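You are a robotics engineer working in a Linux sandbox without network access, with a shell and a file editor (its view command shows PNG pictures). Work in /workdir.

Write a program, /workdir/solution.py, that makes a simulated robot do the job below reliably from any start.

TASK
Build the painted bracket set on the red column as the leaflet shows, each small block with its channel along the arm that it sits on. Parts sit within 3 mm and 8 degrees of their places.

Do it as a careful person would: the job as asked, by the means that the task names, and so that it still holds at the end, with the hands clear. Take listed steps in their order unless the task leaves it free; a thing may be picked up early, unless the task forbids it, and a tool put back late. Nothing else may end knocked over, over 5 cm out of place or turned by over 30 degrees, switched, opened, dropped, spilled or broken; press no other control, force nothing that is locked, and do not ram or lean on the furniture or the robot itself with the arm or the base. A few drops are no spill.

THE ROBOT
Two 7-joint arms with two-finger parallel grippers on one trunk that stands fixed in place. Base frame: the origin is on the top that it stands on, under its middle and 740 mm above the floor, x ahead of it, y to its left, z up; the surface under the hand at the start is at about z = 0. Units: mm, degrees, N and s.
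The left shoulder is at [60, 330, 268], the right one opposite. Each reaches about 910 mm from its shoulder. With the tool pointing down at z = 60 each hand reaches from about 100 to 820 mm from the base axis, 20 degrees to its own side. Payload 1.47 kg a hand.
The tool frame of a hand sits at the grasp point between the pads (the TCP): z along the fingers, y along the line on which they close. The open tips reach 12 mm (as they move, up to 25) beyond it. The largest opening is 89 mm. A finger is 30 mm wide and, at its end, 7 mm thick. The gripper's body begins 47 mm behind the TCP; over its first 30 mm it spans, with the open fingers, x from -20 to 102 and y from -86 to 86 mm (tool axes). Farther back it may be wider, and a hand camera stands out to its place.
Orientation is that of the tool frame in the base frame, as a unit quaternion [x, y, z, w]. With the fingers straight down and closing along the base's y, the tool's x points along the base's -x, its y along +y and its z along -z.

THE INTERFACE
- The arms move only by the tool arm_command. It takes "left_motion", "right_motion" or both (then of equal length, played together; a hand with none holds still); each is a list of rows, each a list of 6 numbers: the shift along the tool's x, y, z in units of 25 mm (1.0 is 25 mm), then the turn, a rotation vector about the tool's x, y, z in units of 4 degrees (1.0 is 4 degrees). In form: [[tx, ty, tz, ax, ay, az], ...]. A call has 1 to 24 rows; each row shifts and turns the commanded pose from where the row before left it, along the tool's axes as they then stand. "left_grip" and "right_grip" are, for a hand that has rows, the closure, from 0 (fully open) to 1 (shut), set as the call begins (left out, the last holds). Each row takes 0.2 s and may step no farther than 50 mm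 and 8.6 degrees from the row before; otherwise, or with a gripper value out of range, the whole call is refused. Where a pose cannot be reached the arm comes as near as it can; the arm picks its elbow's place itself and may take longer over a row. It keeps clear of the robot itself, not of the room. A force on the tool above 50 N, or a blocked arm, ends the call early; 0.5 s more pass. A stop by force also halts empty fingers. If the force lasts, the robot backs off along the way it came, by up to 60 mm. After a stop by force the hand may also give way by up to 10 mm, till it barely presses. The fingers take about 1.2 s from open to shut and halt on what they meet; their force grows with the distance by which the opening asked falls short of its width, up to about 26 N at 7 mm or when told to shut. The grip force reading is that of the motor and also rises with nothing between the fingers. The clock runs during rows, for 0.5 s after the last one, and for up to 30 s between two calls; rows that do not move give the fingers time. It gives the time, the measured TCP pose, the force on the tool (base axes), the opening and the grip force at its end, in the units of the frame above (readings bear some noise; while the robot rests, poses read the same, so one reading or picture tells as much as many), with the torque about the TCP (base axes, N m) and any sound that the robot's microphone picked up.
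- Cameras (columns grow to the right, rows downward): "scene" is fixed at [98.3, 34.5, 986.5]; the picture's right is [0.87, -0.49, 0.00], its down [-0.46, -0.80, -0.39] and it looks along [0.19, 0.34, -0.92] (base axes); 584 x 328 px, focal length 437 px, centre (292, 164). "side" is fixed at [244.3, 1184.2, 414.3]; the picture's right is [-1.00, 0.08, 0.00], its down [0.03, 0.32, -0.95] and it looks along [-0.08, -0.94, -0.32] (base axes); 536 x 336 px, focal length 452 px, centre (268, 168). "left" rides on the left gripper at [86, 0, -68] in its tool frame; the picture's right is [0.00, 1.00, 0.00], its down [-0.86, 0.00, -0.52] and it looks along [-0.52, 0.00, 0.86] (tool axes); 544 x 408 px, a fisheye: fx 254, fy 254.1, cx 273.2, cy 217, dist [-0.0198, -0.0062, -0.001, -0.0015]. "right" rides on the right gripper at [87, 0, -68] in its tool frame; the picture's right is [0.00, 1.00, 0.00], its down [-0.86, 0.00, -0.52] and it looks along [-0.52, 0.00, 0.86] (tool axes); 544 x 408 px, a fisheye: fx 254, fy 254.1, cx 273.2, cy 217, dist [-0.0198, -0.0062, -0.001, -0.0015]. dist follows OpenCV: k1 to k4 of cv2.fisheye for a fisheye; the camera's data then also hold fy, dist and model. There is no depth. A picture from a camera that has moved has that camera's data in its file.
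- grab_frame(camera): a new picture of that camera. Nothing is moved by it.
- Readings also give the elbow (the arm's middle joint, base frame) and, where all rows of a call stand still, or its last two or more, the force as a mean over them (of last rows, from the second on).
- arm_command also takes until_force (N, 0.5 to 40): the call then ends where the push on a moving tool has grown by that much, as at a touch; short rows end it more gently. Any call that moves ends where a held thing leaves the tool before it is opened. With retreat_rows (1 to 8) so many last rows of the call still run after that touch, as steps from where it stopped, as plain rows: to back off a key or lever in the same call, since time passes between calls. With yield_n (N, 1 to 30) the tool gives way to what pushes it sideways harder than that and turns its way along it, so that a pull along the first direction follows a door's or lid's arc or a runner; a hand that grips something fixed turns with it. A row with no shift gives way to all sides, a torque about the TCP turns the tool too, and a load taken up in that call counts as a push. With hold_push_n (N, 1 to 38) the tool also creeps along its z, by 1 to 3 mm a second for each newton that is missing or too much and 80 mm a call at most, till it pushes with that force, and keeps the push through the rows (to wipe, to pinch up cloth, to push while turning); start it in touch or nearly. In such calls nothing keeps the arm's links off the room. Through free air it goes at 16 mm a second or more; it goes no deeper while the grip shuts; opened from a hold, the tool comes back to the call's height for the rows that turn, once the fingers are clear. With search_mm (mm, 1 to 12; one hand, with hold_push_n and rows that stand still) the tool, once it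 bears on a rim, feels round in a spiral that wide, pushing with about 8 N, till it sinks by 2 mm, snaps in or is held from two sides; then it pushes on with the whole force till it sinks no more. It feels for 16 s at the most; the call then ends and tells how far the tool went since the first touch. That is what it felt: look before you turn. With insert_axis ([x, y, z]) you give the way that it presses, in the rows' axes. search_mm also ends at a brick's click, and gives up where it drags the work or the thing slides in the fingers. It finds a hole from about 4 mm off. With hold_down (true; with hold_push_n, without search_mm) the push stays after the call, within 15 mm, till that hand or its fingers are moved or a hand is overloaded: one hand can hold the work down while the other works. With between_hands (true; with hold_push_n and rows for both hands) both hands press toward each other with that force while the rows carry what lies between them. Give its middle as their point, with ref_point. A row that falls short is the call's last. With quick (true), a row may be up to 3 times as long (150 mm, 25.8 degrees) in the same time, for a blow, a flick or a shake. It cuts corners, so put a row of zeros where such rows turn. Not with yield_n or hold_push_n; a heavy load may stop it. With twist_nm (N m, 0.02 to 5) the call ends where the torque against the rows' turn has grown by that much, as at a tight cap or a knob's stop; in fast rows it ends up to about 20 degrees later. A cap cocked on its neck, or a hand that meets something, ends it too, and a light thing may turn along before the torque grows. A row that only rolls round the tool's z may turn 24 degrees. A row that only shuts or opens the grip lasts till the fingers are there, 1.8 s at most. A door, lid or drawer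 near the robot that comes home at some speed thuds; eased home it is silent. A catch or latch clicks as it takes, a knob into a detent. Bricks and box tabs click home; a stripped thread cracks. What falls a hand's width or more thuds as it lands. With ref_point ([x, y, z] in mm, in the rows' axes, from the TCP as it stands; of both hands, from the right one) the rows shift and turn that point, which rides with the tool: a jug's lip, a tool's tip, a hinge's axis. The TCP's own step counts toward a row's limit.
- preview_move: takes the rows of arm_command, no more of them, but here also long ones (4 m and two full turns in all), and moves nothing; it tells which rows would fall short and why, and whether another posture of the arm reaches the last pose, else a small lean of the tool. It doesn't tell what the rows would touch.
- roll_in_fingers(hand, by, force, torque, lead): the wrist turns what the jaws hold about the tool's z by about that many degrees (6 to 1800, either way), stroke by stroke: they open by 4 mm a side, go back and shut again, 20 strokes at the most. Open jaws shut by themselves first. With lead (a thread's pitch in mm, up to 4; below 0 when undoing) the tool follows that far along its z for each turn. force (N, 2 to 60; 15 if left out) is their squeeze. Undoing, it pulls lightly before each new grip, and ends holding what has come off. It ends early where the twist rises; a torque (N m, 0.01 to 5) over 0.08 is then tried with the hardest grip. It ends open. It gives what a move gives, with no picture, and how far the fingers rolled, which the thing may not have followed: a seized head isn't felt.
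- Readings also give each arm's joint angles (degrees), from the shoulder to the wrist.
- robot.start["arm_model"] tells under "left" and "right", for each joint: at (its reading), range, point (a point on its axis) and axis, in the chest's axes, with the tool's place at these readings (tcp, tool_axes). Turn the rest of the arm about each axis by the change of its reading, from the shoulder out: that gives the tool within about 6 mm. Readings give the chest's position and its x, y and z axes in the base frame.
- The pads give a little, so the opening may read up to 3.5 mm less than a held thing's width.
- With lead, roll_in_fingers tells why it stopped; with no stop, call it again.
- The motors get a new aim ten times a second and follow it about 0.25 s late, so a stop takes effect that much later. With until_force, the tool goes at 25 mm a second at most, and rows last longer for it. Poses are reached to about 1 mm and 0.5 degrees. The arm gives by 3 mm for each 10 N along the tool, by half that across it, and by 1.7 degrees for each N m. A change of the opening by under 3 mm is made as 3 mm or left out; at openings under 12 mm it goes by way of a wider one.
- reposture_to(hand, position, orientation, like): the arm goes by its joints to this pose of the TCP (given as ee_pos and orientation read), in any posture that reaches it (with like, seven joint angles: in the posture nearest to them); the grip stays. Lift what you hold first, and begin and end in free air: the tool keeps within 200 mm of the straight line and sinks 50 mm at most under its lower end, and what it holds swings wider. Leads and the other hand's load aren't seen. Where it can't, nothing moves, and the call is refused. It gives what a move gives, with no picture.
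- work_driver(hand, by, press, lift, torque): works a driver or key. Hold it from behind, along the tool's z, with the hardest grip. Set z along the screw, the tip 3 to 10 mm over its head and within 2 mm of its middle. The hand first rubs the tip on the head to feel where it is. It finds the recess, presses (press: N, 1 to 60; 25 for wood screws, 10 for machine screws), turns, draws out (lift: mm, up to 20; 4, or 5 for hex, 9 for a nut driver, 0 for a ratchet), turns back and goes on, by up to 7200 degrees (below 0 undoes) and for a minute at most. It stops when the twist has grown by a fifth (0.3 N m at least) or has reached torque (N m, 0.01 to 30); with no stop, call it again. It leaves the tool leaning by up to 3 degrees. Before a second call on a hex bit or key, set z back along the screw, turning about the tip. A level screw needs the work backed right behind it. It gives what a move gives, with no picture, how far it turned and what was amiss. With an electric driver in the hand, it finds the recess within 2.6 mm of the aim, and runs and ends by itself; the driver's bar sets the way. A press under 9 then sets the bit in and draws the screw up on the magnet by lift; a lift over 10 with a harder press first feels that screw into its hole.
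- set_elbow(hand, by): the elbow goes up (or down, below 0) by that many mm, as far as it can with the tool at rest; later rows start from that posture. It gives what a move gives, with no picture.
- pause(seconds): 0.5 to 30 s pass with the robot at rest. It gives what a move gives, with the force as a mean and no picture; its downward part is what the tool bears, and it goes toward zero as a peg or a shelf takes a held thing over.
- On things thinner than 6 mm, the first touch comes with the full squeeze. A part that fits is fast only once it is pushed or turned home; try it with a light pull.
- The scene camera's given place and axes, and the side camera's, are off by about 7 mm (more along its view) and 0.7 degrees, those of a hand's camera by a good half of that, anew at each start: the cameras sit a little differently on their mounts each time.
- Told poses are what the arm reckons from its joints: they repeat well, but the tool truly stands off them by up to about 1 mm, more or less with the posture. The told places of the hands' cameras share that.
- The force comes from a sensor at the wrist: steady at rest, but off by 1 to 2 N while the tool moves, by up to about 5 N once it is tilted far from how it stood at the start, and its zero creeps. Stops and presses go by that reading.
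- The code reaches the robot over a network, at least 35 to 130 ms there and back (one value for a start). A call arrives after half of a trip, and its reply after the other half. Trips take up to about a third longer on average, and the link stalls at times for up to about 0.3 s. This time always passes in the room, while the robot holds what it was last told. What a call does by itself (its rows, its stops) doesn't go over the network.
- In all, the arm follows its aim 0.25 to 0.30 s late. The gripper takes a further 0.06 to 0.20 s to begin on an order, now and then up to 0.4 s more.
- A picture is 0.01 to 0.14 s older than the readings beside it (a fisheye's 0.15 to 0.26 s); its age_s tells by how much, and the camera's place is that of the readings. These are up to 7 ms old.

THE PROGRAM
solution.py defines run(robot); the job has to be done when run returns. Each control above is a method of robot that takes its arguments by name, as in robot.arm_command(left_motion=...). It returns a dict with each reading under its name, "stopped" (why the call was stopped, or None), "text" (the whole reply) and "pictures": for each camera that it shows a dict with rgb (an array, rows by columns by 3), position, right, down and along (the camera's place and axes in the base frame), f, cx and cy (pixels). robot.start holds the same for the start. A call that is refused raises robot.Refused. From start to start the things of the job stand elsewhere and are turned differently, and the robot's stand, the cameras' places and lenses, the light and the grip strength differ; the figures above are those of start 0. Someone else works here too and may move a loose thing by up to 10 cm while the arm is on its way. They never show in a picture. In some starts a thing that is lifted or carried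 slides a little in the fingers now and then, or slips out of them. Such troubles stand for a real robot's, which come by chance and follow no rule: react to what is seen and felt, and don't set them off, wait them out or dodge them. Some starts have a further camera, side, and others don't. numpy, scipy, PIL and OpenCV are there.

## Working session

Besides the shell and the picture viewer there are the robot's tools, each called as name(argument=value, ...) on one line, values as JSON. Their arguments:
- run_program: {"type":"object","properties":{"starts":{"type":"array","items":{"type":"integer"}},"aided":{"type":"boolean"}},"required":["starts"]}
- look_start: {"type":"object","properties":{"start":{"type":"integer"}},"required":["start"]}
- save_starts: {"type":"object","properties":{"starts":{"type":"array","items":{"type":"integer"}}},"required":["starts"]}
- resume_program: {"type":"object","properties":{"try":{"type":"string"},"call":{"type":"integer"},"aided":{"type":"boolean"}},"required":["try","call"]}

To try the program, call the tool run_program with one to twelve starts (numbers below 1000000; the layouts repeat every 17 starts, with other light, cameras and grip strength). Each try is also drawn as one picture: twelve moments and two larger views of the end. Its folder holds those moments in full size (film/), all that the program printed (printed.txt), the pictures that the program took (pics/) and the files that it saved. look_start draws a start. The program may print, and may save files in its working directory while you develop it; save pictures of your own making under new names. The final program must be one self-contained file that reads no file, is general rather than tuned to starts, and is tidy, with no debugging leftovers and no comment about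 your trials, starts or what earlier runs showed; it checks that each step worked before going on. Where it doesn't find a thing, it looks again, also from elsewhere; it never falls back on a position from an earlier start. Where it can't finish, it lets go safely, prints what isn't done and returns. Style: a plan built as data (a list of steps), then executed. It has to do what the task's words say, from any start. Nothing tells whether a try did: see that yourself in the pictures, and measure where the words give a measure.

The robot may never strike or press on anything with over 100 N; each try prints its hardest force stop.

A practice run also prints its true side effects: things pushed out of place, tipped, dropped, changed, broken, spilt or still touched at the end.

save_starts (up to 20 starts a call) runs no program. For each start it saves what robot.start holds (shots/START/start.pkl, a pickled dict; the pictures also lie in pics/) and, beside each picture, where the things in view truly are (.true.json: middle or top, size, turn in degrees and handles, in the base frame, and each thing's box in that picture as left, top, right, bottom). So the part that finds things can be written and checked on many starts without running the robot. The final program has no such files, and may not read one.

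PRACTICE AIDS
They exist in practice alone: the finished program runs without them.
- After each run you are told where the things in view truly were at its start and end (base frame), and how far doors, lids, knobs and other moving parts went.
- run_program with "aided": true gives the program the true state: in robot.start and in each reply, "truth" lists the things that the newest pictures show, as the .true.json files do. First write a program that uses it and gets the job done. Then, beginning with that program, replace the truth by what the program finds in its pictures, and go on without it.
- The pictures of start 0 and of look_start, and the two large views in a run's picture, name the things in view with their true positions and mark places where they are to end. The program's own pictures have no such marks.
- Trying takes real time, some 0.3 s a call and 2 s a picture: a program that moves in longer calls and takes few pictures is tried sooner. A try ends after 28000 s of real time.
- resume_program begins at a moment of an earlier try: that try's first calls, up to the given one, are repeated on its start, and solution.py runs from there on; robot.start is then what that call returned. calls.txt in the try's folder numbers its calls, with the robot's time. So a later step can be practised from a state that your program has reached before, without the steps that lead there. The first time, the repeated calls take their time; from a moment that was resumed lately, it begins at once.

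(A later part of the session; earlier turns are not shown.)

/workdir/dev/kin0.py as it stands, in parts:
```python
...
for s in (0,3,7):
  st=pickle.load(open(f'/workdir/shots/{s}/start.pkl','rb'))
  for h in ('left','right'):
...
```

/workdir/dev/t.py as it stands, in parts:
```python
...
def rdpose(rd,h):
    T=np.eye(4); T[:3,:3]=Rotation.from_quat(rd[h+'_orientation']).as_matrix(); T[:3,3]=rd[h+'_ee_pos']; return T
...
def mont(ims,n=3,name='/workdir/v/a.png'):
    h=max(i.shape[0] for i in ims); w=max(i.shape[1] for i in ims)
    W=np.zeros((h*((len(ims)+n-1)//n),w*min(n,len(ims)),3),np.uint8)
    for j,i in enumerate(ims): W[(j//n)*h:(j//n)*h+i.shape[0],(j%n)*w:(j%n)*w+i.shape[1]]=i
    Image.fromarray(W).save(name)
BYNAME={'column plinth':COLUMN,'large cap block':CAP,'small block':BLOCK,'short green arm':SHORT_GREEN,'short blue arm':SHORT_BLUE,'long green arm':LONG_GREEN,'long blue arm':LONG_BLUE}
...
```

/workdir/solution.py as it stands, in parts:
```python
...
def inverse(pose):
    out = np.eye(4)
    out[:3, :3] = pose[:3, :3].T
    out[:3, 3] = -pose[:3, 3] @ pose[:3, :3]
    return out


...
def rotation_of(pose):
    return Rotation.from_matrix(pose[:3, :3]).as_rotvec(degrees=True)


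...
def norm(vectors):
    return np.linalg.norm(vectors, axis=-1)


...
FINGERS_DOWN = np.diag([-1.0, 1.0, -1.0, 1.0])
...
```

```bash
cd /workdir; cat src/c_arm.py dev/exp1.py dev/t.py; cat runs/008_start3/printed.txt
```

```text
# ---------------------------------------------------------------- the arms

class Trouble(Exception):
    """A step did not go as planned."""


class Chain:
    """An arm's kinematics, from the model that the robot tells."""

    def __init__(self, model, chest):
        self.at, self.limits = np.array(model['at']), np.array(model['range'])
        self.points = place(chest, model['point'])
        self.axes = np.array(model['axis']) @ chest[:3, :3].T
        self.axes /= norm(self.axes)[:, None]
        self.tool = shift(*place(chest, model['tcp']))
        self.tool[:3, :3] = Rotation.from_matrix(chest[:3, :3] @ np.array(model['tool_axes']).T).as_matrix()
        self.shoulder = self.points[0]
        self.sense = np.sign(self.axes[0, 2])

    def frames(self, joints):
        """The tool's pose, and a point on each joint's axis with that axis."""
        moved, points, axes = np.eye(4), np.empty((7, 3)), np.empty((7, 3))
        for i, (point, axis) in enumerate(zip(self.points, self.axes)):
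            points[i], axes[i] = moved[:3, :3] @ point + moved[:3, 3], moved[:3, :3] @ axis
            swing = turn(*axis * (joints[i] - self.at[i]))
            swing[:3, 3] = point - swing[:3, :3] @ point
            moved = moved @ swing
        return moved @ self.tool, points, axes

    def solve(self, pose, joints, locked=(), rounds=20):
        """The joint angles nearest to the given ones that reach the pose, or None."""
        joints, free = np.array(joints, float), [i for i in range(7) if i not in locked]
        for _ in range(rounds):
            tool, points, axes = self.frames(joints)
            error = difference(pose, tool) * (1, 1, 1, 4, 4, 4)
            if norm(error) < 0.5:
                return joints
            slopes = np.c_[np.radians(np.cross(axes, tool[:3, 3] - points)), 4 * axes][free].T
            step = slopes.T @ np.linalg.solve(slopes @ slopes.T + 1e-3 * np.eye(6), error)
            joints[free] += step / max(1, np.abs(step).max() / 20)
        return None

    def margin(self, joints):
        """How far the joint nearest to an end of its range is from it."""
        return np.minimum(joints - self.limits[:, 0], self.limits[:, 1] - joints).min()

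    def polar(self, pose):
        """Distance and bearing from the shoulder, height, lean (2) and roll: 0 with the camera outward."""
        x, y = pose[:2, 3] - self.shoulder[:2]
        bearing = math.degrees(math.atan2(y, x))
        local = turn(z=-bearing) @ pose
        axis = np.array([local[1, 2], -local[0, 2]])
        lean = axis / (norm(axis) + 1e-12) * math.degrees(math.atan2(norm(axis), -local[2, 2]))
        level = turn(*-lean) @ local
        roll = math.degrees(math.atan2(level[1, 0], level[0, 0]))
        return np.array([math.hypot(x, y), bearing, pose[2, 3], *lean, roll])

    def from_polar(self, values):
        distance, bearing, height, lean_x, lean_y, roll = values
        return (shift(*self.shoulder[:2], height) @ turn(z=bearing) @ shift(distance)
                @ turn(lean_x, lean_y) @ turn(z=roll + 180) @ FINGERS_DOWN)

    def arc(self, start, goal, step=40):
        """A way round the shoulder that never winds the wrist through its stop."""
        first, last = self.polar(start), self.polar(goal)
        change = last - first
        length = norm([change[0], change[2], max(first[0], last[0]) * math.radians(change[1])])
        angle = abs(change[1] + change[5]) + norm(change[3:5]) + 0.6 * abs(change[1])
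        count = max(1, math.ceil(length / step), math.ceil(angle / 7.5))
        return [self.from_polar(first + change * (i + 1) / count) for i in range(count)]

    def posture(self, pose):
        """The joint angles, elbow up, for the pose; None where they do not reach it."""
        distance, bearing, height, _, _, roll = self.polar(pose)
        home = np.array([bearing * self.sense, 0, 0, 125, 0, 55, roll * self.sense])
        joints = self.solve(pose, home, locked=(2,), rounds=30)
        return joints if joints is not None and self.margin(joints) > 2 and joints[3] > 35 else None


def line(start, goal, step=40):
    """A straight way in rows that the arm takes."""
    change = difference(goal, start)
    count = max(1, math.ceil(norm(change[:3]) / step), math.ceil(norm(change[3:]) / 8))
    return [nudged(start, change * (i + 1) / count) for i in range(count)]


def raised(pose, height):
    return shift(z=height) @ pose


class Arm:
    """One arm with its gripper and camera. Both arms share one record of the latest readings."""

    def __init__(self, robot, name, readings):
        self.robot, self.name, self.readings = robot, name, readings
        chest = shift(*readings['chest position'])
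        chest[:3, :3] = Rotation.from_matrix(np.array(readings['chest axes']).T).as_matrix()
        self.chain = Chain(readings['arm_model'][name], chest)
        self.aim = self.pose
        self.mount = np.zeros(6)

    @property
    def pose(self):
        pose = shift(*self.readings[f'{self.name}_ee_pos'])
        pose[:3, :3] = Rotation.from_quat(self.readings[f'{self.name}_orientation']).as_matrix()
        return pose

    @property
    def opening(self):
        return self.readings[f'{self.name}_grip_width']

    @property
    def force(self):
        return np.array(self.readings[f'{self.name}_force'])

    @property
    def joints(self):
        return np.array(self.readings[f'{self.name}_joint angles'])

    def rows(self, poses):
        steps = [inverse(a) @ b for a, b in zip([self.aim, *poses], poses)]
        return [np.r_[step[:3, 3] / 25, rotation_of(step) / 4].tolist() for step in steps]

    def play(self, poses, opening=None, **options):
        """Goes through the poses. Returns why it ended early, or None."""
        if opening is not None:
            options[f'{self.name}_grip'] = float(np.clip(1 - opening / 89, 0, 1))
        for first in range(0, len(poses), 24):
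            batch = poses[first:first + 24]
            reply = self.robot.arm_command(**{f'{self.name}_motion': self.rows(batch)}, **options)
            self.readings.update(reply)
            self.aim = batch[-1]
            error = difference(self.pose, self.aim)
            if reply['stopped'] or 'out of reach' in reply['text'] or norm(error[:3]) > 6:
                self.aim = self.pose
                return reply['stopped'] or 'out of reach'
        return None

    def go(self, poses, opening=None):
        reason = self.play(poses, opening)
        if reason:
            raise Trouble(f'the {self.name} arm did not arrive: {reason}')

    def move(self, goal, step=40, opening=None):
        self.go(line(self.aim, goal, step), opening)

    def grip(self, opening):
        self.play([self.aim], opening)

    def settle(self, goal, within=0.25):
        """Each move lands a little differently: hops till the tool stands close enough to the goal."""
        bias = np.zeros(6)
        for _ in range(12):
            aim = nudged(goal, -bias)
            self.go([*line(self.aim, raised(aim, 2), 10), aim, aim])
            error = difference(self.pose, goal)
            if norm(error[:2]) < within and abs(error[5]) < within:
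                return
            bias[[0, 1, 5]] += 0.6 * error[[0, 1, 5]]

    def look(self):
        self.play([self.aim])
        return View(self.robot.grab_frame(camera=self.name)['pictures'][self.name], self)

import pickle
np.set_printoptions(precision=2,suppress=True,linewidth=170)
BYNAME={'column plinth':COLUMN,'large cap block':CAP,'small block':BLOCK,'short green arm':SHORT_GREEN,'short blue arm':SHORT_BLUE,'long green arm':LONG_GREEN,'long blue arm':LONG_BLUE}
def truthparts(T): return [Part(BYNAME[t['name']],shift(*t['centre'][:2],0)@turn(z=t['yaw'])) for t in T if t['name'] in BYNAME]
LOG=[]
def run(robot):
    try: run2(robot)
    finally: pickle.dump(LOG,open('log.pkl','wb'))
def run2(robot):
    rd=dict(robot.start); LA=Arm(robot,'left',rd); RA=Arm(robot,'right',rd); A=RA
    P=truthparts(rd['truth']); col=P[0]; built=[col]
    def look(tag):
        v=A.look(); LOG.append((tag,A.name,A.mount.copy(),v.data,{k:x for k,x in rd.items() if k!='pictures'},[(p.shape.name,p.pose.copy(),bool(p.holder)) for p in P])); return v
    def travel(goal,h=300):
        a=A.aim.copy(); a[2,3]=max(h,a[2,3]); b=goal.copy(); b[2,3]=max(h,b[2,3])
        A.go(line(A.aim,a)+A.chain.arc(a,b)+line(b,goal))
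    def use(new):
        nonlocal A
        if new is not A:
            travel(A.chain.from_polar([330,25 if A is LA else -25,350,0,0,0]),350); A=new
    def best(poses): return min(poses,key=lambda T:abs(abs(A.chain.polar(T)[5])-70))
    def do(part,seat,sup,depth,gx,gz,w):
        print('=====',part.shape.name)
        per=part.shape.period
        use(min((LA,RA),key=lambda a:abs(norm(part.pose[:2,3]-a.chain.shoulder[:2])-430)))
        G=shift(gx,0,gz)@FINGERS_DOWN
        g=best([part.pose@turn(z=a)@G for a in range(0,360,per)])
        travel(raised(g@shift(-60),40)); A.grip(w+24); v1=look('pre1'); A.move(raised(g,35)); v2=look('pre2')
        T0=part.pose.copy(); q=fit([([part],(3,3,1,.01,.01,3))],[v1,v2],P); print('pre',q,difference(part.pose,T0))
        g=min([part.pose@turn(z=a)@G for a in range(0,360,per)],key=lambda T:norm(difference(T,g)))
        A.move(g,10); A.grip(0); print('grip',A.opening,A.force)
        part.pose=inverse(A.pose)@part.pose; part.holder=A; H0=part.pose.copy()
        A.move(raised(A.aim,40),10); v=look('lift'); q=fit([([part],(3,1,.3,.5,1,.5))],[v],P); print('held',q,difference(part.pose,H0),part.pose[:3,3],A.force)
        def goal(near=None):
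            c=[sup.pose@seat@turn(z=a)@inverse(part.pose) for a in range(0,360,per)]
            return best(c) if near is None else min(c,key=lambda T:norm(difference(T,near)))
        t=goal()
        travel(raised(t@shift(-60),depth+25)); v1=look('tgt1'); A.move(raised(t,depth+35)); v2=look('tgt2')
        T0=sup.pose.copy(); H0=part.pose.copy()
        q=fit([(built,(3,3,1.5,.01,.01,2)),([part],(3,1,.3,.5,1,.5))],[v1,v2],P); print('tgt',q,difference(sup.pose,T0),difference(part.pose,H0))
        T0=sup.pose.copy(); q=fit([([sup],(.5,.5,.3,.2,.2,1))],[v1,v2],P,reaches=(2,1.5,1.5)); print('sup',q,difference(sup.pose,T0))
        t=goal(t)
        A.move(raised(t,depth+4),10); A.settle(raised(t,depth+1.5)); print('above',difference(A.pose,t),A.force)
        for k in range(4):
            r=A.play(line(A.aim,raised(A.aim,-(A.aim[2,3]-t[2,3])-2),2),until_force=3); e=difference(A.pose,t); print('down',e,A.force,rd['left_moment'],r and r[:60], [l for l in rd['text'].split('\n') if 'sound' in l or 'click' in l])
            if e[2]<1.5: break
            r=A.play([A.aim]*2,hold_push_n=4,search_mm=2); print('search',difference(A.pose,t),A.force,r,rd['text'].split('\n')[-3:]); A.aim=A.pose
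        look('seated')
        part.pose=A.pose@part.pose; part.holder=None; built.append(part)
        A.grip(w+12); A.move(raised(A.aim,35),10); v1=look('after1'); A.move(A.aim@shift(-60)); v2=look('after2')
        q=fit([([part],(1,1,1,1,1,1)),([sup],(.5,.5,.3,.2,.2,1))],[v1,v2],P,reaches=(3,2,1.5,1.5))
        print('after',q,difference(inverse(sup.pose)@part.pose,seat))
        print([ (t['name'],t['centre'],t['yaw'],t['tilt']) for t in rd['truth'] if t['centre'][2]>100])
    for arm in (LA,RA):
        use(arm); V=[]
        for roll,h,dx in ((-120,330,60),(-40,190,0),(40,260,80),(120,190,30)):
            v=A.chain.polar(col.pose); v[2:]=h,0,0,roll
            travel(A.chain.from_polar(v)@shift(-dx),190); V.append(look('cal'))
        print(fit([([p],(2,2,.2,.01,.01,2)) for p in P],V,reaches=(12,10,8,5,3,2,1.5,1.5),calibrate=True),A.mount)
    cap,sg,sb=P[1:4]; lg,lb=P[8],P[9]; bl=[P[i] for i in (4,6,7,10,11,12,13,5)]
    do(cap,shift(z=126),col,11,0,32,56)
    do(sg,shift(z=21),cap,14,0,41,18)
    do(sb,shift(z=21)@turn(z=90),cap,26,0,41,18)
    for b,(s,x) in zip(bl,((sg,52),(sg,-52),(sb,52),(sb,-52))): do(b,shift(x,0,26),s,7,0,28,30)
    do(lg,shift(z=26),sg,21,0,41,18)
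    do(lb,shift(z=26),sb,39,0,41,18)
    for b,(s,x) in zip(bl[4:],((lg,92),(lg,-92),(lb,92),(lb,-92))): do(b,shift(x,0,38.5),s,7,0,28,30)
import glob, pickle, numpy as np
np.set_printoptions(precision=2,suppress=True,linewidth=170)
for _f in sorted(glob.glob('/workdir/src/*.py')): exec(compile(open(_f).read(),_f,'exec'))
from PIL import Image
class FakeArm:
    def __init__(s,name): s.name=name; s.mount=np.zeros(6)
def rdpose(rd,h):
    T=np.eye(4); T[:3,:3]=Rotation.from_quat(rd[h+'_orientation']).as_matrix(); T[:3,3]=rd[h+'_ee_pos']; return T
def mkview(pic,rd,arm):
    arm.pose=rdpose(rd,arm.name); arm.opening=rd[arm.name+'_grip_width']; return View(pic,arm)
def draw(v,parts,S=4,crop=None,gain=1.6):
    im=cv2.resize(np.clip(v.rgb*gain,0,255).astype(np.uint8),None,fx=S,fy=S,interpolation=cv2.INTER_CUBIC); U=[]
    for p in parts:
        t=Trace(v,p,parts); u=(v.project(place(v.pose_of(p),t.points))+.5)*S-.5; U.append(u)
        for a in u: cv2.circle(im,(int(round(a[0])),int(round(a[1]))),1 if S>2 else 0,(255,0,255),-1)
    if crop:
        U=np.vstack(U); c=(U.min(0)+U.max(0))/2; r=(U.max(0)-U.min(0)).max()/2+25
        im=cv2.resize(cv2.getRectSubPix(im,(int(2*r),int(2*r)),tuple(c)),(crop,crop),interpolation=cv2.INTER_AREA)
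    return im[::-1,::-1] if v.arm else im
def mont(ims,n=3,name='/workdir/v/a.png'):
    h=max(i.shape[0] for i in ims); w=max(i.shape[1] for i in ims)
    W=np.zeros((h*((len(ims)+n-1)//n),w*min(n,len(ims)),3),np.uint8)
    for j,i in enumerate(ims): W[(j//n)*h:(j//n)*h+i.shape[0],(j%n)*w:(j%n)*w+i.shape[1]]=i
    Image.fromarray(W).save(name)
BYNAME={'column plinth':COLUMN,'large cap block':CAP,'small block':BLOCK,'short green arm':SHORT_GREEN,'short blue arm':SHORT_BLUE,'long green arm':LONG_GREEN,'long blue arm':LONG_BLUE}
def truthparts(T): return [Part(BYNAME[t['name']],shift(*t['centre'][:2],0)@turn(z=t['yaw'])) for t in T if t['name'] in BYNAME]
[0.84 0.94 0.78 0.9  0.94 0.92 0.96 0.97 0.9  0.9  0.91 0.89 0.87 0.97] [ 4.   -0.83  0.03  0.44 -0.15  0.18]
[0.81 0.91 0.72 0.91 0.91 0.9  0.93 0.94 0.81 0.91 0.89 0.84 0.85 0.93] [-1.26  1.58 -3.27 -0.07 -0.33 -0.17]
===== cap block
pre [0.81] [-0.08  0.25  0.46 -0.   -0.    0.09]
grip 56.0 [-0.5 -0.3  0.3]
held [0.74] [ 0.01 -0.6  -0.14 -0.06  0.15  0.16] [ 0.26 -0.21 31.85] [-0.3 -0.2 -0.6]
tgt [0.78 0.76] [ 0.29  0.32 -0.53  0.   -0.    0.02] [ 0.34  0.65  0.01 -0.01  0.22 -0.05]
sup [0.78] [ 0.08  0.07  0.02  0.09 -0.11  0.01]
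above [ 0.03  0.01 12.74  0.12 -0.4   0.24] [-0.6  0.1 -0.5]
down [ 0.23  0.01  0.64  0.1  -0.24  0.24] [-0.7 -0.3  0.1] [-0.03, -0.02, 0.01] stopped in row 8 (right hand): the force on the tool changed []
after [0.81 0.87] [  -0.39   -0.62    0.75   -0.2     0.11 -179.61]
[('large cap block', [408.0, -78.0, 143.0], 12.0, 0), ('leaflet', [612.0, 1.0, 133.0], -90.0, 0)]
===== short green arm
pre [0.84] [-0.48  0.57  0.4  -0.   -0.   -0.49]
grip 18.0 [-0.3 -0.3 -0.1]
held [0.57] [-0.7   0.37  0.21  0.05  0.08  0.23] [-0.18  0.25 40.72] [ 0.1 -0.2 -0.6]
tgt [0.84 0.73] [ 0.47  0.2   0.37 -0.   -0.   -0.09] [-0.13  0.5   0.01  0.03  0.57 -0.02]
sup [0.87] [-0.05  0.02 -0.13  0.   -0.06 -0.15]
above [-0.15 -0.11 15.31  0.23  0.26 -0.12] [-0.3  0.1 -0.5]
down [-0.75 -0.61  2.01  0.11  0.25 -0.12] [-0.3  0.1 -0.1] [0.01, -0.03, 0.01] stopped in row 9 (right hand): the force on the tool changed []
search [-3.05 -1.21 -1.09  0.18 -0.43 -0.57] [-0.5  0.2  0.4] stopped in row 2 (right hand): it sank and bears again, or is held from two sides; the commanded pose is now the measured one ['chest position: [0.1, -0.2, 268.1]', 'chest axes: [[1.0, 0.0, 0.0], [0.0, 1.0, 0.0], [0.0, 0.0, 1.0]]', 'stopped in row 2 (right hand): it sank and bears again, or is held from two sides; the commanded pose is now the measured one']
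down [-2.95 -1.11 -1.09  0.18 -0.43 -0.57] [-1.2 -0.7  2.4] [0.03, 0.0, 0.0] None []
after [0.74 0.93] [-2.09 -0.16 -0.79  0.22 -0.64  0.01]
[('large cap block', [408.0, -78.0, 143.0], 11.0, 0), ('short green arm', [408.0, -79.0, 163.0], 11.0, 0), ('leaflet', [612.0, 1.0, 133.0], -90.0, 0)]
===== short blue arm
pre [0.88] [-1.37 -0.47  0.17  0.   -0.   -0.01]
grip 18.0 [-0.2 -0.3 -0.1]
held [0.35] [ 0.25 -1.94 -0.04 -0.2  -0.62  0.15] [ 2.44  0.21 38.95] [-0.5  0.  -1.1]
tgt [0.79 0.75] [-1.26  0.   -0.07 -0.    0.   -0.07] [ 0.95 -0.2  -0.35 -0.06  0.06 -0.6 ]
sup [0.92] [ 0.01 -0.03 -0.15 -0.02 -0.03  0.21]
above [ 0.02 -0.02 24.97  0.11 -0.12 -0.03] [-0.4  0.1 -0.5]
down [ 0.32 -0.32 11.67  0.11 -0.12 -0.03] [-0.5  0.1  0. ] [-0.01, -0.09, 0.0] stopped in row 9 (left hand): the force on the tool changed  []
search [-0.98  2.08 12.07 -0.81 -1.43  0.05] [-0.9  0.4  0.8] stopped in row 2 (left hand): it sank and bears again, or is held from two sides; the commanded pose is now the measured one ['chest position: [0.1, -0.2, 268.1]', 'chest axes: [[1.0, 0.0, 0.0], [0.0, 1.0, 0.0], [0.0, 0.0, 1.0]]', 'stopped in row 2 (left hand): it sank and bears again, or is held from two sides; the commanded pose is now the measured one']
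down [-1.08  1.68 12.17 -0.81 -1.43  0.05] [-0.9 -0.1  0.3] [0.03, -0.09, 0.0] stopped in row 3 (left hand): the force on the tool changed  []
search [-0.58  2.38 11.97 -0.83 -1.27 -0.2 ] [-2.1  2.1  5.6] None ['the left tool went since the first touch: [0.5, 0.7, -0.1]', 'chest position: [0.1, -0.2, 268.1]', 'chest axes: [[1.0, 0.0, 0.0001], [0.0, 1.0, 0.0], [-0.0001, 0.0, 1.0]]']
down [-0.78  2.48 12.07 -0.76 -1.18 -0.04] [-0.4  0.2  1.5] [0.03, -0.04, 0.0] stopped in row 2 (left hand): the force on the tool changed  []
search [-3.68  3.98 12.27 -1.25 -1.96  0.53] [ 0.4 -0.4  0.8] stopped in row 2 (left hand): it sank and bears again, or is held from two sides; the commanded pose is now the measured one ['chest position: [0.1, -0.2, 268.1]', 'chest axes: [[1.0, 0.0, 0.0], [0.0, 1.0, 0.0], [0.0, 0.0, 1.0]]', 'stopped in row 2 (left hand): it sank and bears again, or is held from two sides; the commanded pose is now the measured one']
down [-3.28  3.68 12.27 -1.16 -2.04  0.53] [1.2 0.  0.2] [0.06, -0.09, 0.0] stopped in row 3 (left hand): the force on the tool changed  []
search [-2.38  2.88 12.07 -1.34 -1.89 -0.12] [ 0.6 -0.6  4.3] None ['the left tool went since the first touch: [0.6, -0.6, -0.1]', 'chest position: [0.1, -0.2, 268.1]', 'chest axes: [[1.0, 0.0, 0.0001], [0.0, 1.0, 0.0], [-0.0001, 0.0, 1.0]]']
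after [0.22 0.93] [-0.24  1.99 11.99 -1.63 -1.38  0.02]
[('large cap block', [408.0, -78.0, 143.0], 12.0, 0), ('short green arm', [408.0, -78.0, 163.0], 12.0, 0), ('short blue arm', [406.0, -67.0, 170.0], 101.0, 22), ('leaflet', [612.0, 1.0, 133.0], -90.0, 0)]
===== small block
Traceback (most recent call last):
  File "solution.py", line 582, in run
    try: run2(robot)
         ~~~~^^^^^^^
  File "solution.py", line 639, in run2
    for b,(s,x) in zip(bl,((sg,52),(sg,-52),(sb,52),(sb,-52))): do(b,shift(x,0,26),s,7,0,28,30)
                                                                ~~^^^^^^^^^^^^^^^^^^^^^^^^^^^^^
  File "solution.py", line 600, in do
    use(min((LA,RA),key=lambda a:abs(norm(part.pose[:2,3]-a.chain.shoulder[:2])-430)))
    ~~~^^^^^^^^^^^^^^^^^^^^^^^^^^^^^^^^^^^^^^^^^^^^^^^^^^^^^^^^^^^^^^^^^^^^^^^^^^^^^^^
  File "solution.py", line 595, in use
    travel(A.chain.from_polar([330,25 if A is LA else -25,350,0,0,0]),350); A=new
    ~~~~~~^^^^^^^^^^^^^^^^^^^^^^^^^^^^^^^^^^^^^^^^^^^^^^^^^^^^^^^^^^^^^^^^
  File "solution.py", line 591, in travel
    A.go(line(A.aim,a)+A.chain.arc(a,b)+line(b,goal))
    ~~~~^^^^^^^^^^^^^^^^^^^^^^^^^^^^^^^^^^^^^^^^^^^^^
  File "solution.py", line 553, in go
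    raise Trouble(f'the {self.name} arm did not arrive: {reason}')
<run_path>.Trouble: the left arm did not arrive: out of reach
```

```bash
cd /workdir; cat > dev/an8.py <<'E'
exec(open('/workdir/dev/t.py').read())
L=pickle.load(open('runs/008_start3/log.pkl','rb'))
for i,(tag,name,mount,pic,rd,parts) in enumerate(L):
    T=rdpose(rd,name)
    print(i,tag,name,T[:3,3],rotation_of(T@inverse(FINGERS_DOWN)),rd[name+'_joint angles'],rd[name+'_grip_width'])
print(L[-1][4]['truth'])
E
python3 dev/an8.py; tail -30 runs/008_start3/calls.txt | cut -c1-250
```

```text
0 cal left [466.8 -67.7 330.2] [ 0.11  0.11 10.44] [47.5, 19.3, -4.1, 75.4, 1.4, 85.6, -126.0] 88.8
1 cal left [407.7 -78.2 189.3] [ 0.13  0.13 90.65] [60.3, 14.9, -11.9, 105.1, 3.6, 60.5, -42.4] 88.8
2 cal left [328.9 -65.3 259.3] [ -0.17   0.17 170.48] [67.2, 0.4, -11.5, 111.3, 0.1, 68.1, 46.1] 88.8
3 cal left [ 398.  -106.2  189.2] [  -0.      0.27 -109.38] [69.6, 18.6, -19.7, 100.7, 7.0, 62.1, 118.1] 88.8
4 cal right [401.9 -18.9 330.4] [-0.13  0.13 95.68] [29.3, -3.3, 12.5, 103.7, 0.7, 79.6, 126.0] 88.8
5 cal right [408.3 -78.7 190.5] [ -0.53   0.35 175.64] [28.9, -5.2, 6.9, 129.3, 0.3, 55.8, 40.0] 88.8
6 cal right [ 388.7 -155.7  259.6] [   0.53   -0.26 -103.97] [37.0, -20.5, -7.9, 132.1, -3.1, 67.9, -45.4] 88.8
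7 cal right [435.8 -90.6 190.2] [  0.    -0.12 -24.01] [45.2, -2.2, -12.6, 125.9, -0.7, 56.2, -123.0] 88.8
8 pre1 right [305.1 -15.3  72.1] [ -0.12  -0.23 -32.99] [52.8, 2.6, -0.7, 143.1, -0.3, 34.3, -94.7] 80.0
9 pre2 right [254.8  17.4  66.9] [ -0.12  -0.23 -32.99] [57.0, 3.4, 3.8, 143.3, -0.7, 33.3, -85.7] 80.0
10 lift right [254.8  17.5  72.1] [ -0.12  -0.23 -32.99] [56.2, 2.6, 4.5, 143.2, -0.7, 34.2, -85.7] 56.0
11 tgt1 right [ 421.6 -137.7  194.4] [ -0.25  -0.74 -77.98] [40.2, -9.3, -11.4, 132.6, -3.1, 56.6, -71.4] 56.0
12 tgt2 right [408.8 -78.9 203.4] [ -0.25  -0.25 -77.91] [43.2, -5.9, -7.1, 127.6, -1.1, 58.4, -65.4] 56.0
13 seated right [409.2 -78.8 157.7] [ -0.12  -0.62 -77.91] [42.8, -2.4, -6.8, 132.0, -1.2, 50.3, -65.4] 56.0
14 after1 right [408.9 -79.5 192.4] [ -0.12  -0.62 -77.91] [42.6, -5.4, -6.5, 129.0, -1.5, 56.2, -65.2] 68.5
15 after2 right [ 421.9 -137.7  193.3] [ -0.12  -0.62 -77.91] [38.8, -9.3, -10.2, 132.9, -2.7, 56.1, -71.9] 68.5
16 pre1 right [182.6 121.2  81.4] [ -0.37   0.12 -73.17] [60.4, 12.8, 14.5, 127.9, -4.6, 40.0, -28.7] 42.0
17 pre2 right [165.2 178.2  75.9] [ -0.37   0.12 -73.17] [64.0, 21.9, 15.0, 116.1, -7.7, 43.2, -23.1] 42.0
18 lift right [164.6 179.4  81. ] [ -0.37   0.12 -73.74] [63.6, 21.5, 15.5, 115.7, -7.8, 44.0, -22.5] 18.0
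19 tgt1 right [350.3 -91.3 226.5] [  -0.17    0.51 -167.71] [39.7, -17.8, -0.4, 135.4, 0.2, 62.4, 26.9] 18.0
20 tgt2 right [409.7 -79.2 236.5] [  -0.17    0.51 -167.71] [37.9, -7.7, -2.2, 123.9, 0.0, 63.7, 23.3] 18.0
21 seated right [407.3 -78.7 186.9] [  -0.      0.68 -168.63] [37.2, -5.2, -1.4, 129.9, 0.3, 55.1, 24.2] 18.0
22 after1 right [406.9 -78.5 220.5] [  -0.      0.68 -168.63] [37.0, -7.4, -1.2, 126.4, 0.2, 60.8, 24.3] 30.5
23 after2 right [348.1 -90.5 220.2] [  -0.      0.68 -168.63] [38.1, -17.9, 1.3, 136.6, 0.9, 61.1, 27.6] 30.5
24 pre1 left [439.2 237.2  79.3] [ 0.12 -0.49 73.33] [104.6, -39.2, -90.5, 140.7, -52.9, 53.0, -54.4] 41.5
25 pre2 left [422.3 179.7  73.9] [ 0.12 -0.49 73.33] [114.9, -36.9, -92.5, 140.7, -51.4, 50.7, -46.6] 41.5
26 lift left [420.7 179.1  78.9] [ 0.12 -0.37 73.33] [113.9, -36.5, -91.1, 140.8, -50.5, 51.1, -47.0] 18.0
27 tgt1 left [400.  -17.  234.4] [ -0.66  -1.05 102.59] [117.9, 8.7, -75.2, 113.0, 8.2, 64.4, -38.0] 18.0
28 tgt2 left [412.9 -75.8 244.7] [ -0.66  -1.05 102.5 ] [104.2, 24.1, -65.3, 98.5, 22.0, 71.6, -43.6] 18.0
29 seated left [404.4 -72.4 197.6] [ -3.41  -0.92 101.26] [98.0, 17.1, -52.7, 109.0, 14.5, 58.3, -39.2] 18.0
30 after1 left [404.3 -72.2 231.1] [ -3.41  -1.05 102.31] [98.5, 14.6, -53.3, 105.6, 11.6, 63.2, -36.3] 29.5
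31 after2 left [391.4 -14.1 228.9] [ -3.41  -1.05 102.31] [102.1, -0.7, -55.3, 117.9, -2.2, 59.7, -29.8] 29.5
[{'name': 'column plinth', 'centre': [408.0, -78.0, 69.0], 'size': [130.0, 130.0, 137.0], 'yaw': -168.0, 'tilt': 0, 'foot_top_z': [0.0, 137.0]}, {'name': 'large cap block', 'centre': [408.0, -78.0, 143.0], 'size': [56.0, 56.0, 35.0], 'yaw': 12.0, 'tilt': 0, 'foot_top_z': [125.0, 160.0]}, {'name': 'short green arm', 'centre': [408.0, -78.0, 163.0], 'size': [128.0, 18.0, 33.0], 'yaw': 12.0, 'tilt': 0, 'foot_top_z': [146.0, 179.0]}, {'name': 'short blue arm', 'centre': [406.0, -67.0, 170.0], 'size': [128.0, 18.0, 33.0], 'yaw': 101.0, 'tilt': 22, 'foot_top_z': [131.0, 209.0]}, {'name': 'small block', 'centre': [155.0, 69.0, 11.0], 'size': [30.0, 30.0, 21.0], 'yaw': -111.0, 'tilt': 0, 'foot_top_z': [0.0, 21.0]}, {'name': 'small block', 'centre': [304.0, -340.0, 11.0], 'size': [30.0, 30.0, 21.0], 'yaw': -169.0, 'tilt': 0, 'foot_top_z': [0.0, 21.0]}, {'name': 'small block', 'centre': [262.0, -82.0, 11.0], 'size': [30.0, 30.0, 21.0], 'yaw': 110.0, 'tilt': 0, 'foot_top_z': [0.0, 21.0]}, {'name': 'small block', 'centre': [245.0, -173.0, 11.0], 'size': [30.0, 30.0, 21.0], 'yaw': -59.0, 'tilt': 0, 'foot_top_z': [0.0, 21.0]}, {'name': 'long green arm', 'centre': [271.0, 210.0, 23.0], 'size': [208.0, 18.0, 45.0], 'yaw': 74.0, 'tilt': 0, 'foot_top_z': [0.0, 45.0]}, {'name': 'long blue arm', 'centre': [353.0, 203.0, 23.0], 'size': [208.0, 18.0, 45.0], 'yaw': -89.0, 'tilt': 0, 'foot_top_z': [0.0, 45.0]}, {'name': 'small block', 'centre': [203.0, -73.0, 11.0], 'size': [30.0, 30.0, 21.0], 'yaw': 39.0, 'tilt': 0, 'foot_top_z': [0.0, 21.0]}, {'name': 'small block', 'centre': [339.0, -247.0, 11.0], 'size': [30.0, 30.0, 21.0], 'yaw': 64.0, 'tilt': 0, 'foot_top_z': [0.0, 21.0]}, {'name':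 'small block', 'centre': [107.0, -11.0, 11.0], 'size': [30.0, 30.0, 21.0], 'yaw': 145.0, 'tilt': 0, 'foot_top_z': [0.0, 21.0]}, {'name': 'small block', 'centre': [444.0, -235.0, 11.0], 'size': [30.0, 30.0, 21.0], 'yaw': 19.0, 'tilt': 0, 'foot_top_z': [0.0, 21.0]}, {'name': 'leaflet', 'centre': [612.0, 1.0, 133.0], 'size': [420.0, 193.0, 265.0], 'yaw': -90.0, 'tilt': 0, 'foot_top_z': [0.0, 265.0]}, {'name': 'marble slab', 'centre': [338.0, -485.0, 89.0], 'size': [147.0, 14.0, 165.0], 'yaw': -90.0, 'tilt': 0, 'foot_top_z': [6.0, 171.0]}]
110 157.2 s arm_command
111 158.0 s arm_command
112 158.1 s grab_frame
113 159.8 s arm_command
114 161.0 s arm_command
115 162.2 s arm_command
116 163.5 s arm_command
117 164.7 s arm_command
118 165.9 s arm_command
119 167.1 s arm_command
120 168.3 s arm_command
121 169.6 s arm_command
122 171.9 s arm_command
123 179.0 s arm_command
124 180.1 s arm_command
125 197.4 s arm_command
126 198.4 s arm_command
127 204.6 s arm_command
128 205.8 s arm_command
129 223.1 s arm_command
130 223.9 s arm_command
131 223.9 s grab_frame
132 225.4 s arm_command
133 226.8 s arm_command
134 227.7 s arm_command
135 227.7 s grab_frame
136 228.8 s arm_command
137 229.6 s arm_command
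138 229.7 s grab_frame
139 235.2 s arm_command
```

View /workdir/runs/008_start3/film.png

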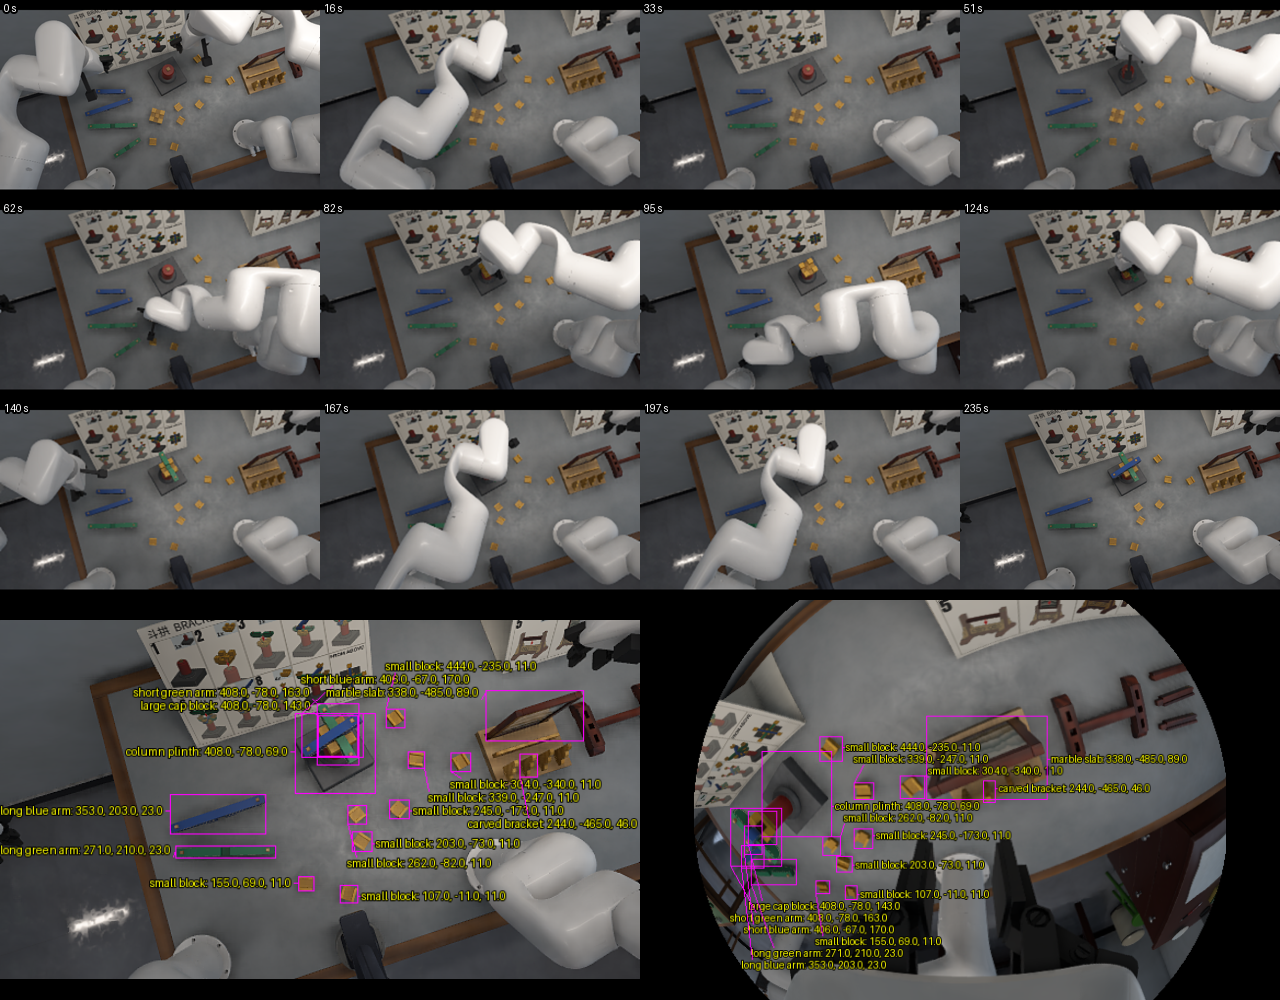

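```bash
cd /workdir
cat > dev/m17.py <<'E'
exec(open('/workdir/dev/t.py').read())
ims=[]
for s in range(17):
    st=pickle.load(open(f'shots/{s}/start.pkl','rb'))
    im=st['pictures']['scene']['rgb']; im=cv2.resize(im,(480,270),interpolation=cv2.INTER_AREA).copy()
    cv2.putText(im,str(s),(5,20),0,.7,(255,255,0),2); ims.append(im)
mont(ims,4)
E
python3 dev/m17.py; ls shots/7 shots/7/pics; cat shots/7/pics/000_scene.true.json | head -c 1500
```

```text
shots/7:
pics
start.pkl

shots/7/pics:
000_left.json
000_left.png
000_left.true.json
000_right.json
000_right.png
000_right.true.json
000_scene.json
000_scene.png
000_scene.true.json
000_side.json
000_side.png
000_side.true.json
{"time_s": 0.0, "things": [{"name": "column plinth", "centre": [322.0, 501.0, 69.0], "size": [130.0, 130.0, 137.0], "yaw": -107.0, "tilt": 0, "foot_top_z": [0.0, 137.0], "box": [265, 136, 324, 195]}, {"name": "large cap block", "centre": [505.0, 278.0, 18.0], "size": [56.0, 56.0, 35.0], "yaw": 147.0, "tilt": 0, "foot_top_z": [0.0, 35.0], "box": [343, 234, 373, 264]}, {"name": "short green arm", "centre": [251.0, 679.0, 17.0], "size": [128.0, 18.0, 33.0], "yaw": 104.0, "tilt": 0, "foot_top_z": [0.0, 33.0], "box": [269, 85, 282, 126]}, {"name": "short blue arm", "centre": [465.0, 626.0, 17.0], "size": [128.0, 18.0, 33.0], "yaw": -92.0, "tilt": 0, "foot_top_z": [0.0, 33.0], "box": [342, 106, 351, 148]}, {"name": "small block", "centre": [101.0, 483.0, 11.0], "size": [30.0, 30.0, 21.0], "yaw": 71.0, "tilt": 0, "foot_top_z": [0.0, 21.0], "box": [210, 159, 225, 173]}, {"name": "small block", "centre": [325.0, 293.0, 11.0], "size": [30.0, 30.0, 21.0], "yaw": 27.0, "tilt": 0, "foot_top_z": [0.0, 21.0], "box": [283, 231, 298, 246]}, {"name": "small block", "centre": [156.0, 279.0, 11.0], "size": [30.0, 30.0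, 21.0], "yaw": 148.0, "tilt": 0, "foot_top_z": [0.0, 21.0], "box": [220, 232, 236, 247]}, {"name": "small block", "centre": [159.0, 375.0, 11.0], "size": [30.0, 30.0, 21.0], "yaw": 145.0, "tilt": 0, "foot_top_z": [0.0, 21.0], "box": [226, 197, 241, 212]}, {"name": "long green arm", "centre": [84.0, 645.0, 23.0], "size": [208.0, 18.0, 45.0], "yaw": -123.0, "tilt": 0, "foot_top_z": [
```

View /workdir/v/a.png

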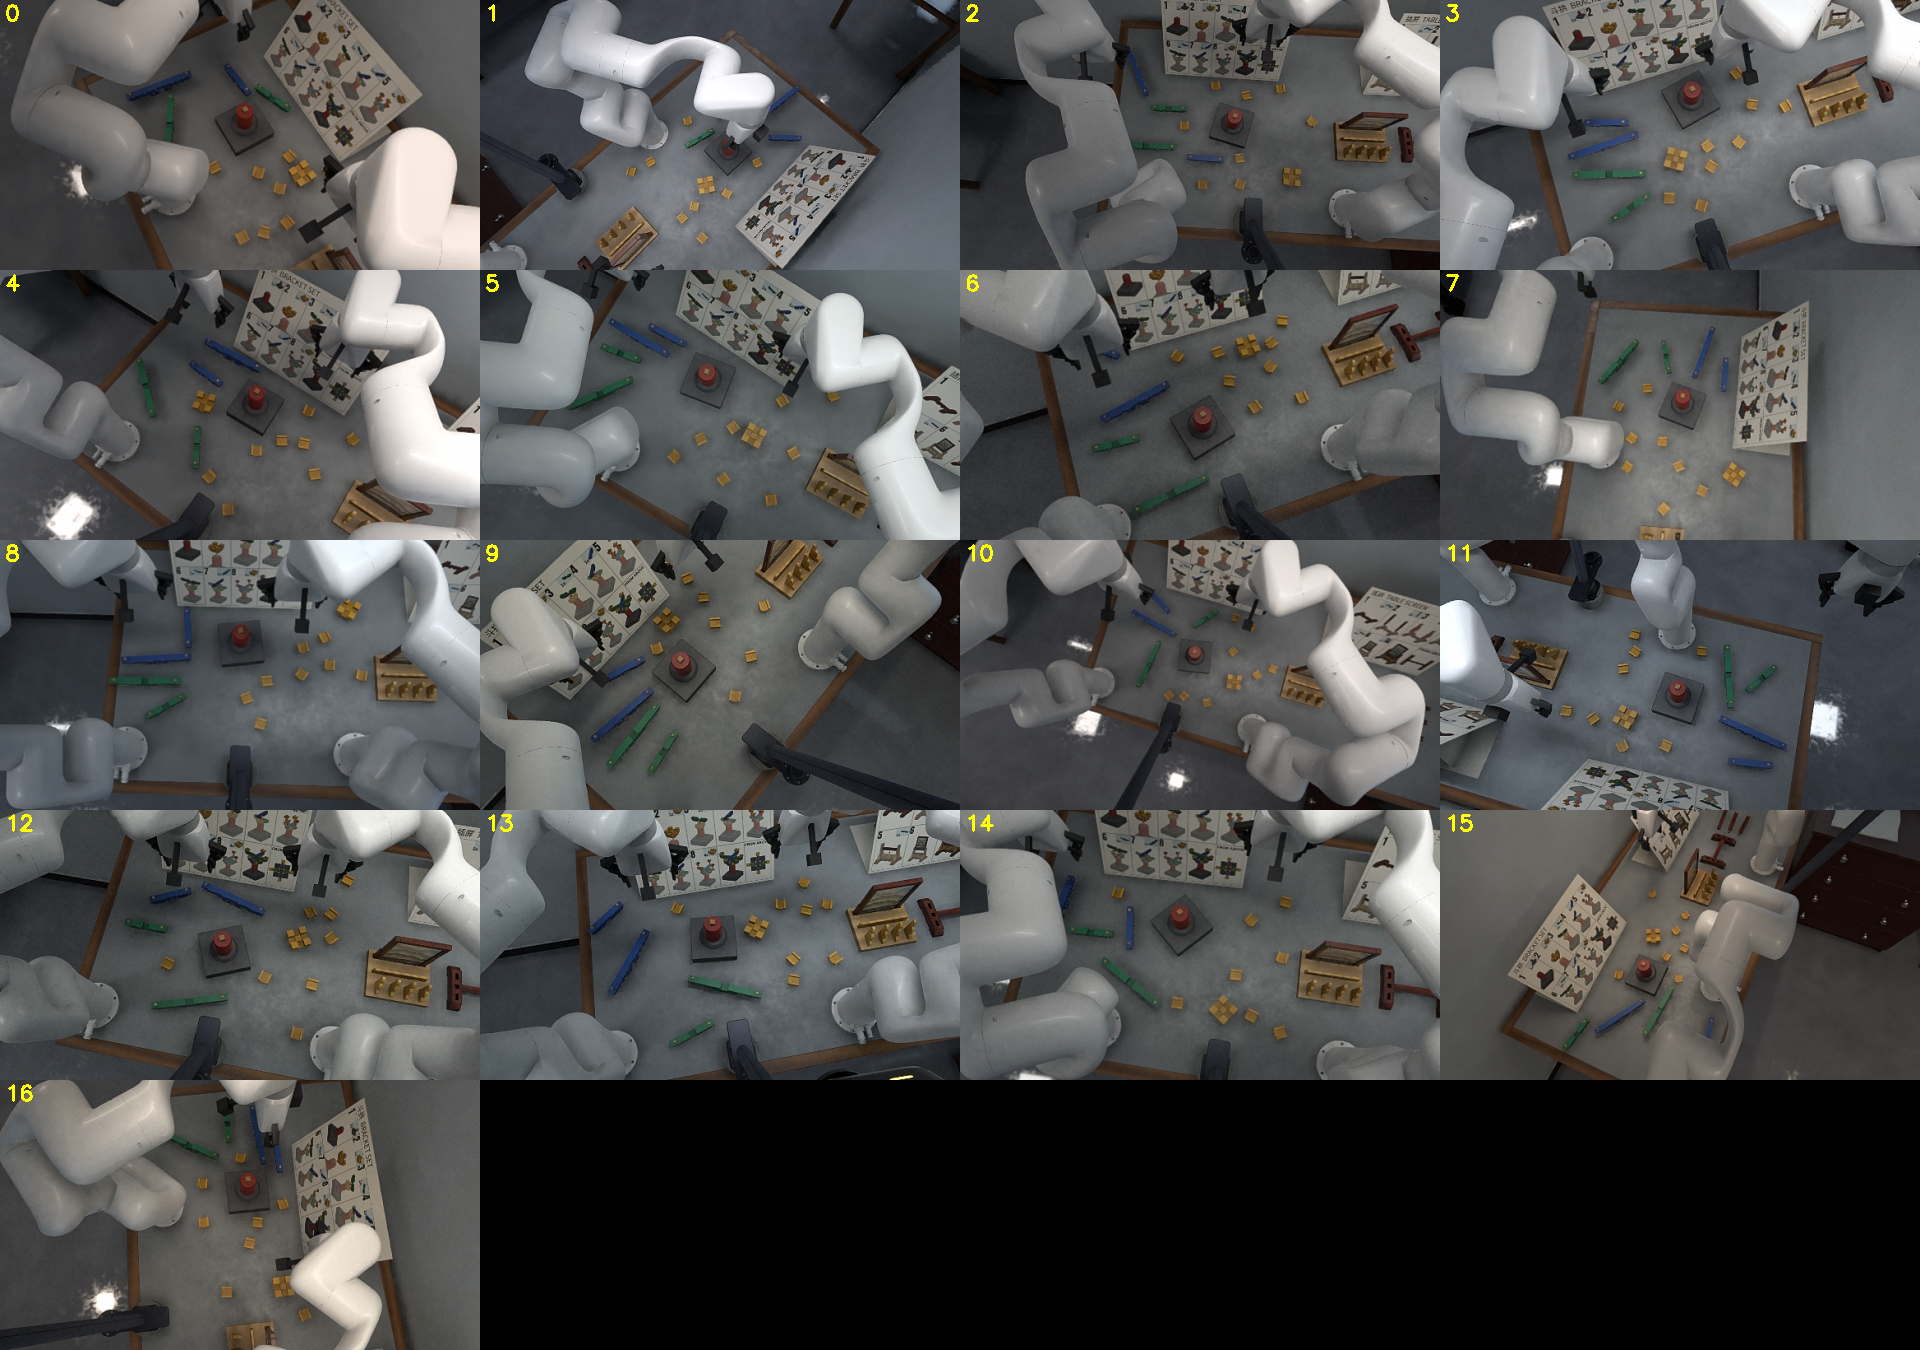

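```bash
cd /workdir; cat > dev/lay.py <<'E'
exec(open('/workdir/dev/t.py').read())
import json
def things(s):
    out={}
    for f in glob.glob(f'shots/{s}/pics/*.true.json'):
        for t in json.load(open(f))['things']: out[(t['name'],tuple(t['centre']))]=t
    return list(out.values())
if __name__=='__main__':
  for s in range(17):
    T=things(s); pl=[t for t in T if t['name']=='column plinth'][0]
    d=lambda t:(int(norm(np.array(t['centre'][:2])-(60,330))),int(norm(np.array(t['centre'][:2])-(60,-330))))
    P=[t for t in T if t['name'] in BYNAME and t is not pl]
    ok=lambda r:205<r<700
    pa=[ok(r) for r in d(pl)]
    hard=[(t['name'][:9],t['centre'][:2],d(t)) for t in P if not any(a and ok(r) for a,r in zip(pa,d(t)))]
    print(s,'n',len(P),'plinth',pl['centre'][:2],d(pl),'nearest to plinth',min(int(norm(np.array(t['centre'][:2])-pl['centre'][:2])) for t in P),'post',min(int(norm(t['centre'][:2])) for t in P),hard)
    print('     ',[(t['name'],t['centre'][:2],t['yaw']) for t in T if t['name'] in('leaflet','marble slab')])
E
python3 dev/lay.py
```

```text
0 n 13 plinth [328.0, 400.0] (276, 777) nearest to plinth 131 post 210 [('long gree', [136.0, 506.0], (191, 839)), ('small blo', [192.0, 333.0], (132, 676))]
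      [('marble slab', [338.0, -85.0], -90.0)]
1 n 13 plinth [324.0, 486.0] (306, 857) nearest to plinth 117 post 214 [('short gre', [209.0, 447.0], (189, 791)), ('small blo', [123.0, 464.0], (148, 796)), ('small blo', [119.0, 178.0], (163, 511)), ('small blo', [143.0, 252.0], (113, 587))]
      [('marble slab', [338.0, 15.0], -90.0), ('leaflet', [625.0, 519.0], -90.0)]
2 n 13 plinth [324.0, 66.0] (373, 475) nearest to plinth 118 post 125 [('long gree', [235.0, 357.0], (177, 708))]
      [('leaflet', [607.0, 104.0], -91.0)]
3 n 13 plinth [408.0, -78.0] (536, 429) nearest to plinth 146 post 107 []
      [('leaflet', [612.0, 1.0], -90.0), ('marble slab', [338.0, -485.0], -90.0)]
4 n 13 plinth [377.0, 55.0] (419, 498) nearest to plinth 130 post 100 [('long gree', [235.0, 366.0], (178, 717))]
      [('leaflet', [613.0, 27.0], -91.0), ('marble slab', [338.0, -385.0], -90.0)]
5 n 13 plinth [364.0, 198.0] (331, 609) nearest to plinth 157 post 135 [('long gree', [178.0, 455.0], (171, 793))]
      [('leaflet', [576.0, 171.0], -95.0), ('marble slab', [338.0, -285.0], -90.0)]
6 n 13 plinth [232.0, 16.0] (358, 386) nearest to plinth 156 post 172 []
      [('leaflet', [620.0, -71.0], -91.0)]
7 n 13 plinth [322.0, 501.0] (312, 871) nearest to plinth 139 post 319 [('small blo', [101.0, 483.0], (158, 814)), ('small blo', [156.0, 279.0], (108, 616)), ('small blo', [159.0, 375.0], (108, 711))]
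      [('marble slab', [338.0, 15.0], -90.0), ('leaflet', [567.0, -220.0], -90.0)]
8 n 13 plinth [382.0, 7.0] (456, 466) nearest to plinth 139 post 151 []
      [('leaflet', [602.0, 0.0], -90.0)]
9 n 13 plinth [317.0, -26.0] (439, 398) nearest to plinth 104 post 170 []
      [('leaflet', [606.0, 32.0], -90.0), ('marble slab', [338.0, -485.0], -90.0)]
10 n 13 plinth [277.0, -17.0] (409, 380) nearest to plinth 157 post 101 []
      [('leaflet', [626.0, -23.0], -90.0), ('marble slab', [338.0, -485.0], -90.0)]
11 n 13 plinth [282.0, 394.0] (231, 757) nearest to plinth 150 post 223 [('small blo', [109.0, 428.0], (109, 759)), ('small blo', [107.0, 196.0], (142, 528)), ('small blo', [166.0, 216.0], (155, 556))]
      [('marble slab', [338.0, -85.0], -90.0)]
12 n 13 plinth [274.0, 9.0] (385, 400) nearest to plinth 137 post 134 []
      [('leaflet', [605.0, 46.0], -91.0), ('marble slab', [338.0, -485.0], -90.0)]
13 n 13 plinth [333.0, 15.0] (416, 439) nearest to plinth 130 post 139 []
      [('leaflet', [602.0, 0.0], -90.0), ('marble slab', [338.0, -485.0], -90.0)]
14 n 13 plinth [375.0, 150.0] (362, 574) nearest to plinth 151 post 154 []
      [('leaflet', [609.0, 206.0], -88.0), ('marble slab', [338.0, -285.0], -90.0)]
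15 n 13 plinth [328.0, 400.0] (276, 777) nearest to plinth 110 post 220 [('short blu', [24.0, 519.0], (192, 849)), ('small blo', [207.0, 364.0], (150, 709)), ('small blo', [236.0, 235.0], (200, 591)), ('small blo', [146.0, 165.0], (186, 502))]
      [('marble slab', [338.0, -85.0], -90.0)]
16 n 13 plinth [328.0, 350.0] (268, 730) nearest to plinth 106 post 236 [('small blo', [183.0, 265.0], (139, 607)), ('small blo', [190.0, 392.0], (144, 733))]
      [('leaflet', [582.0, 285.0], -92.0), ('marble slab', [338.0, -135.0], -90.0)]
```

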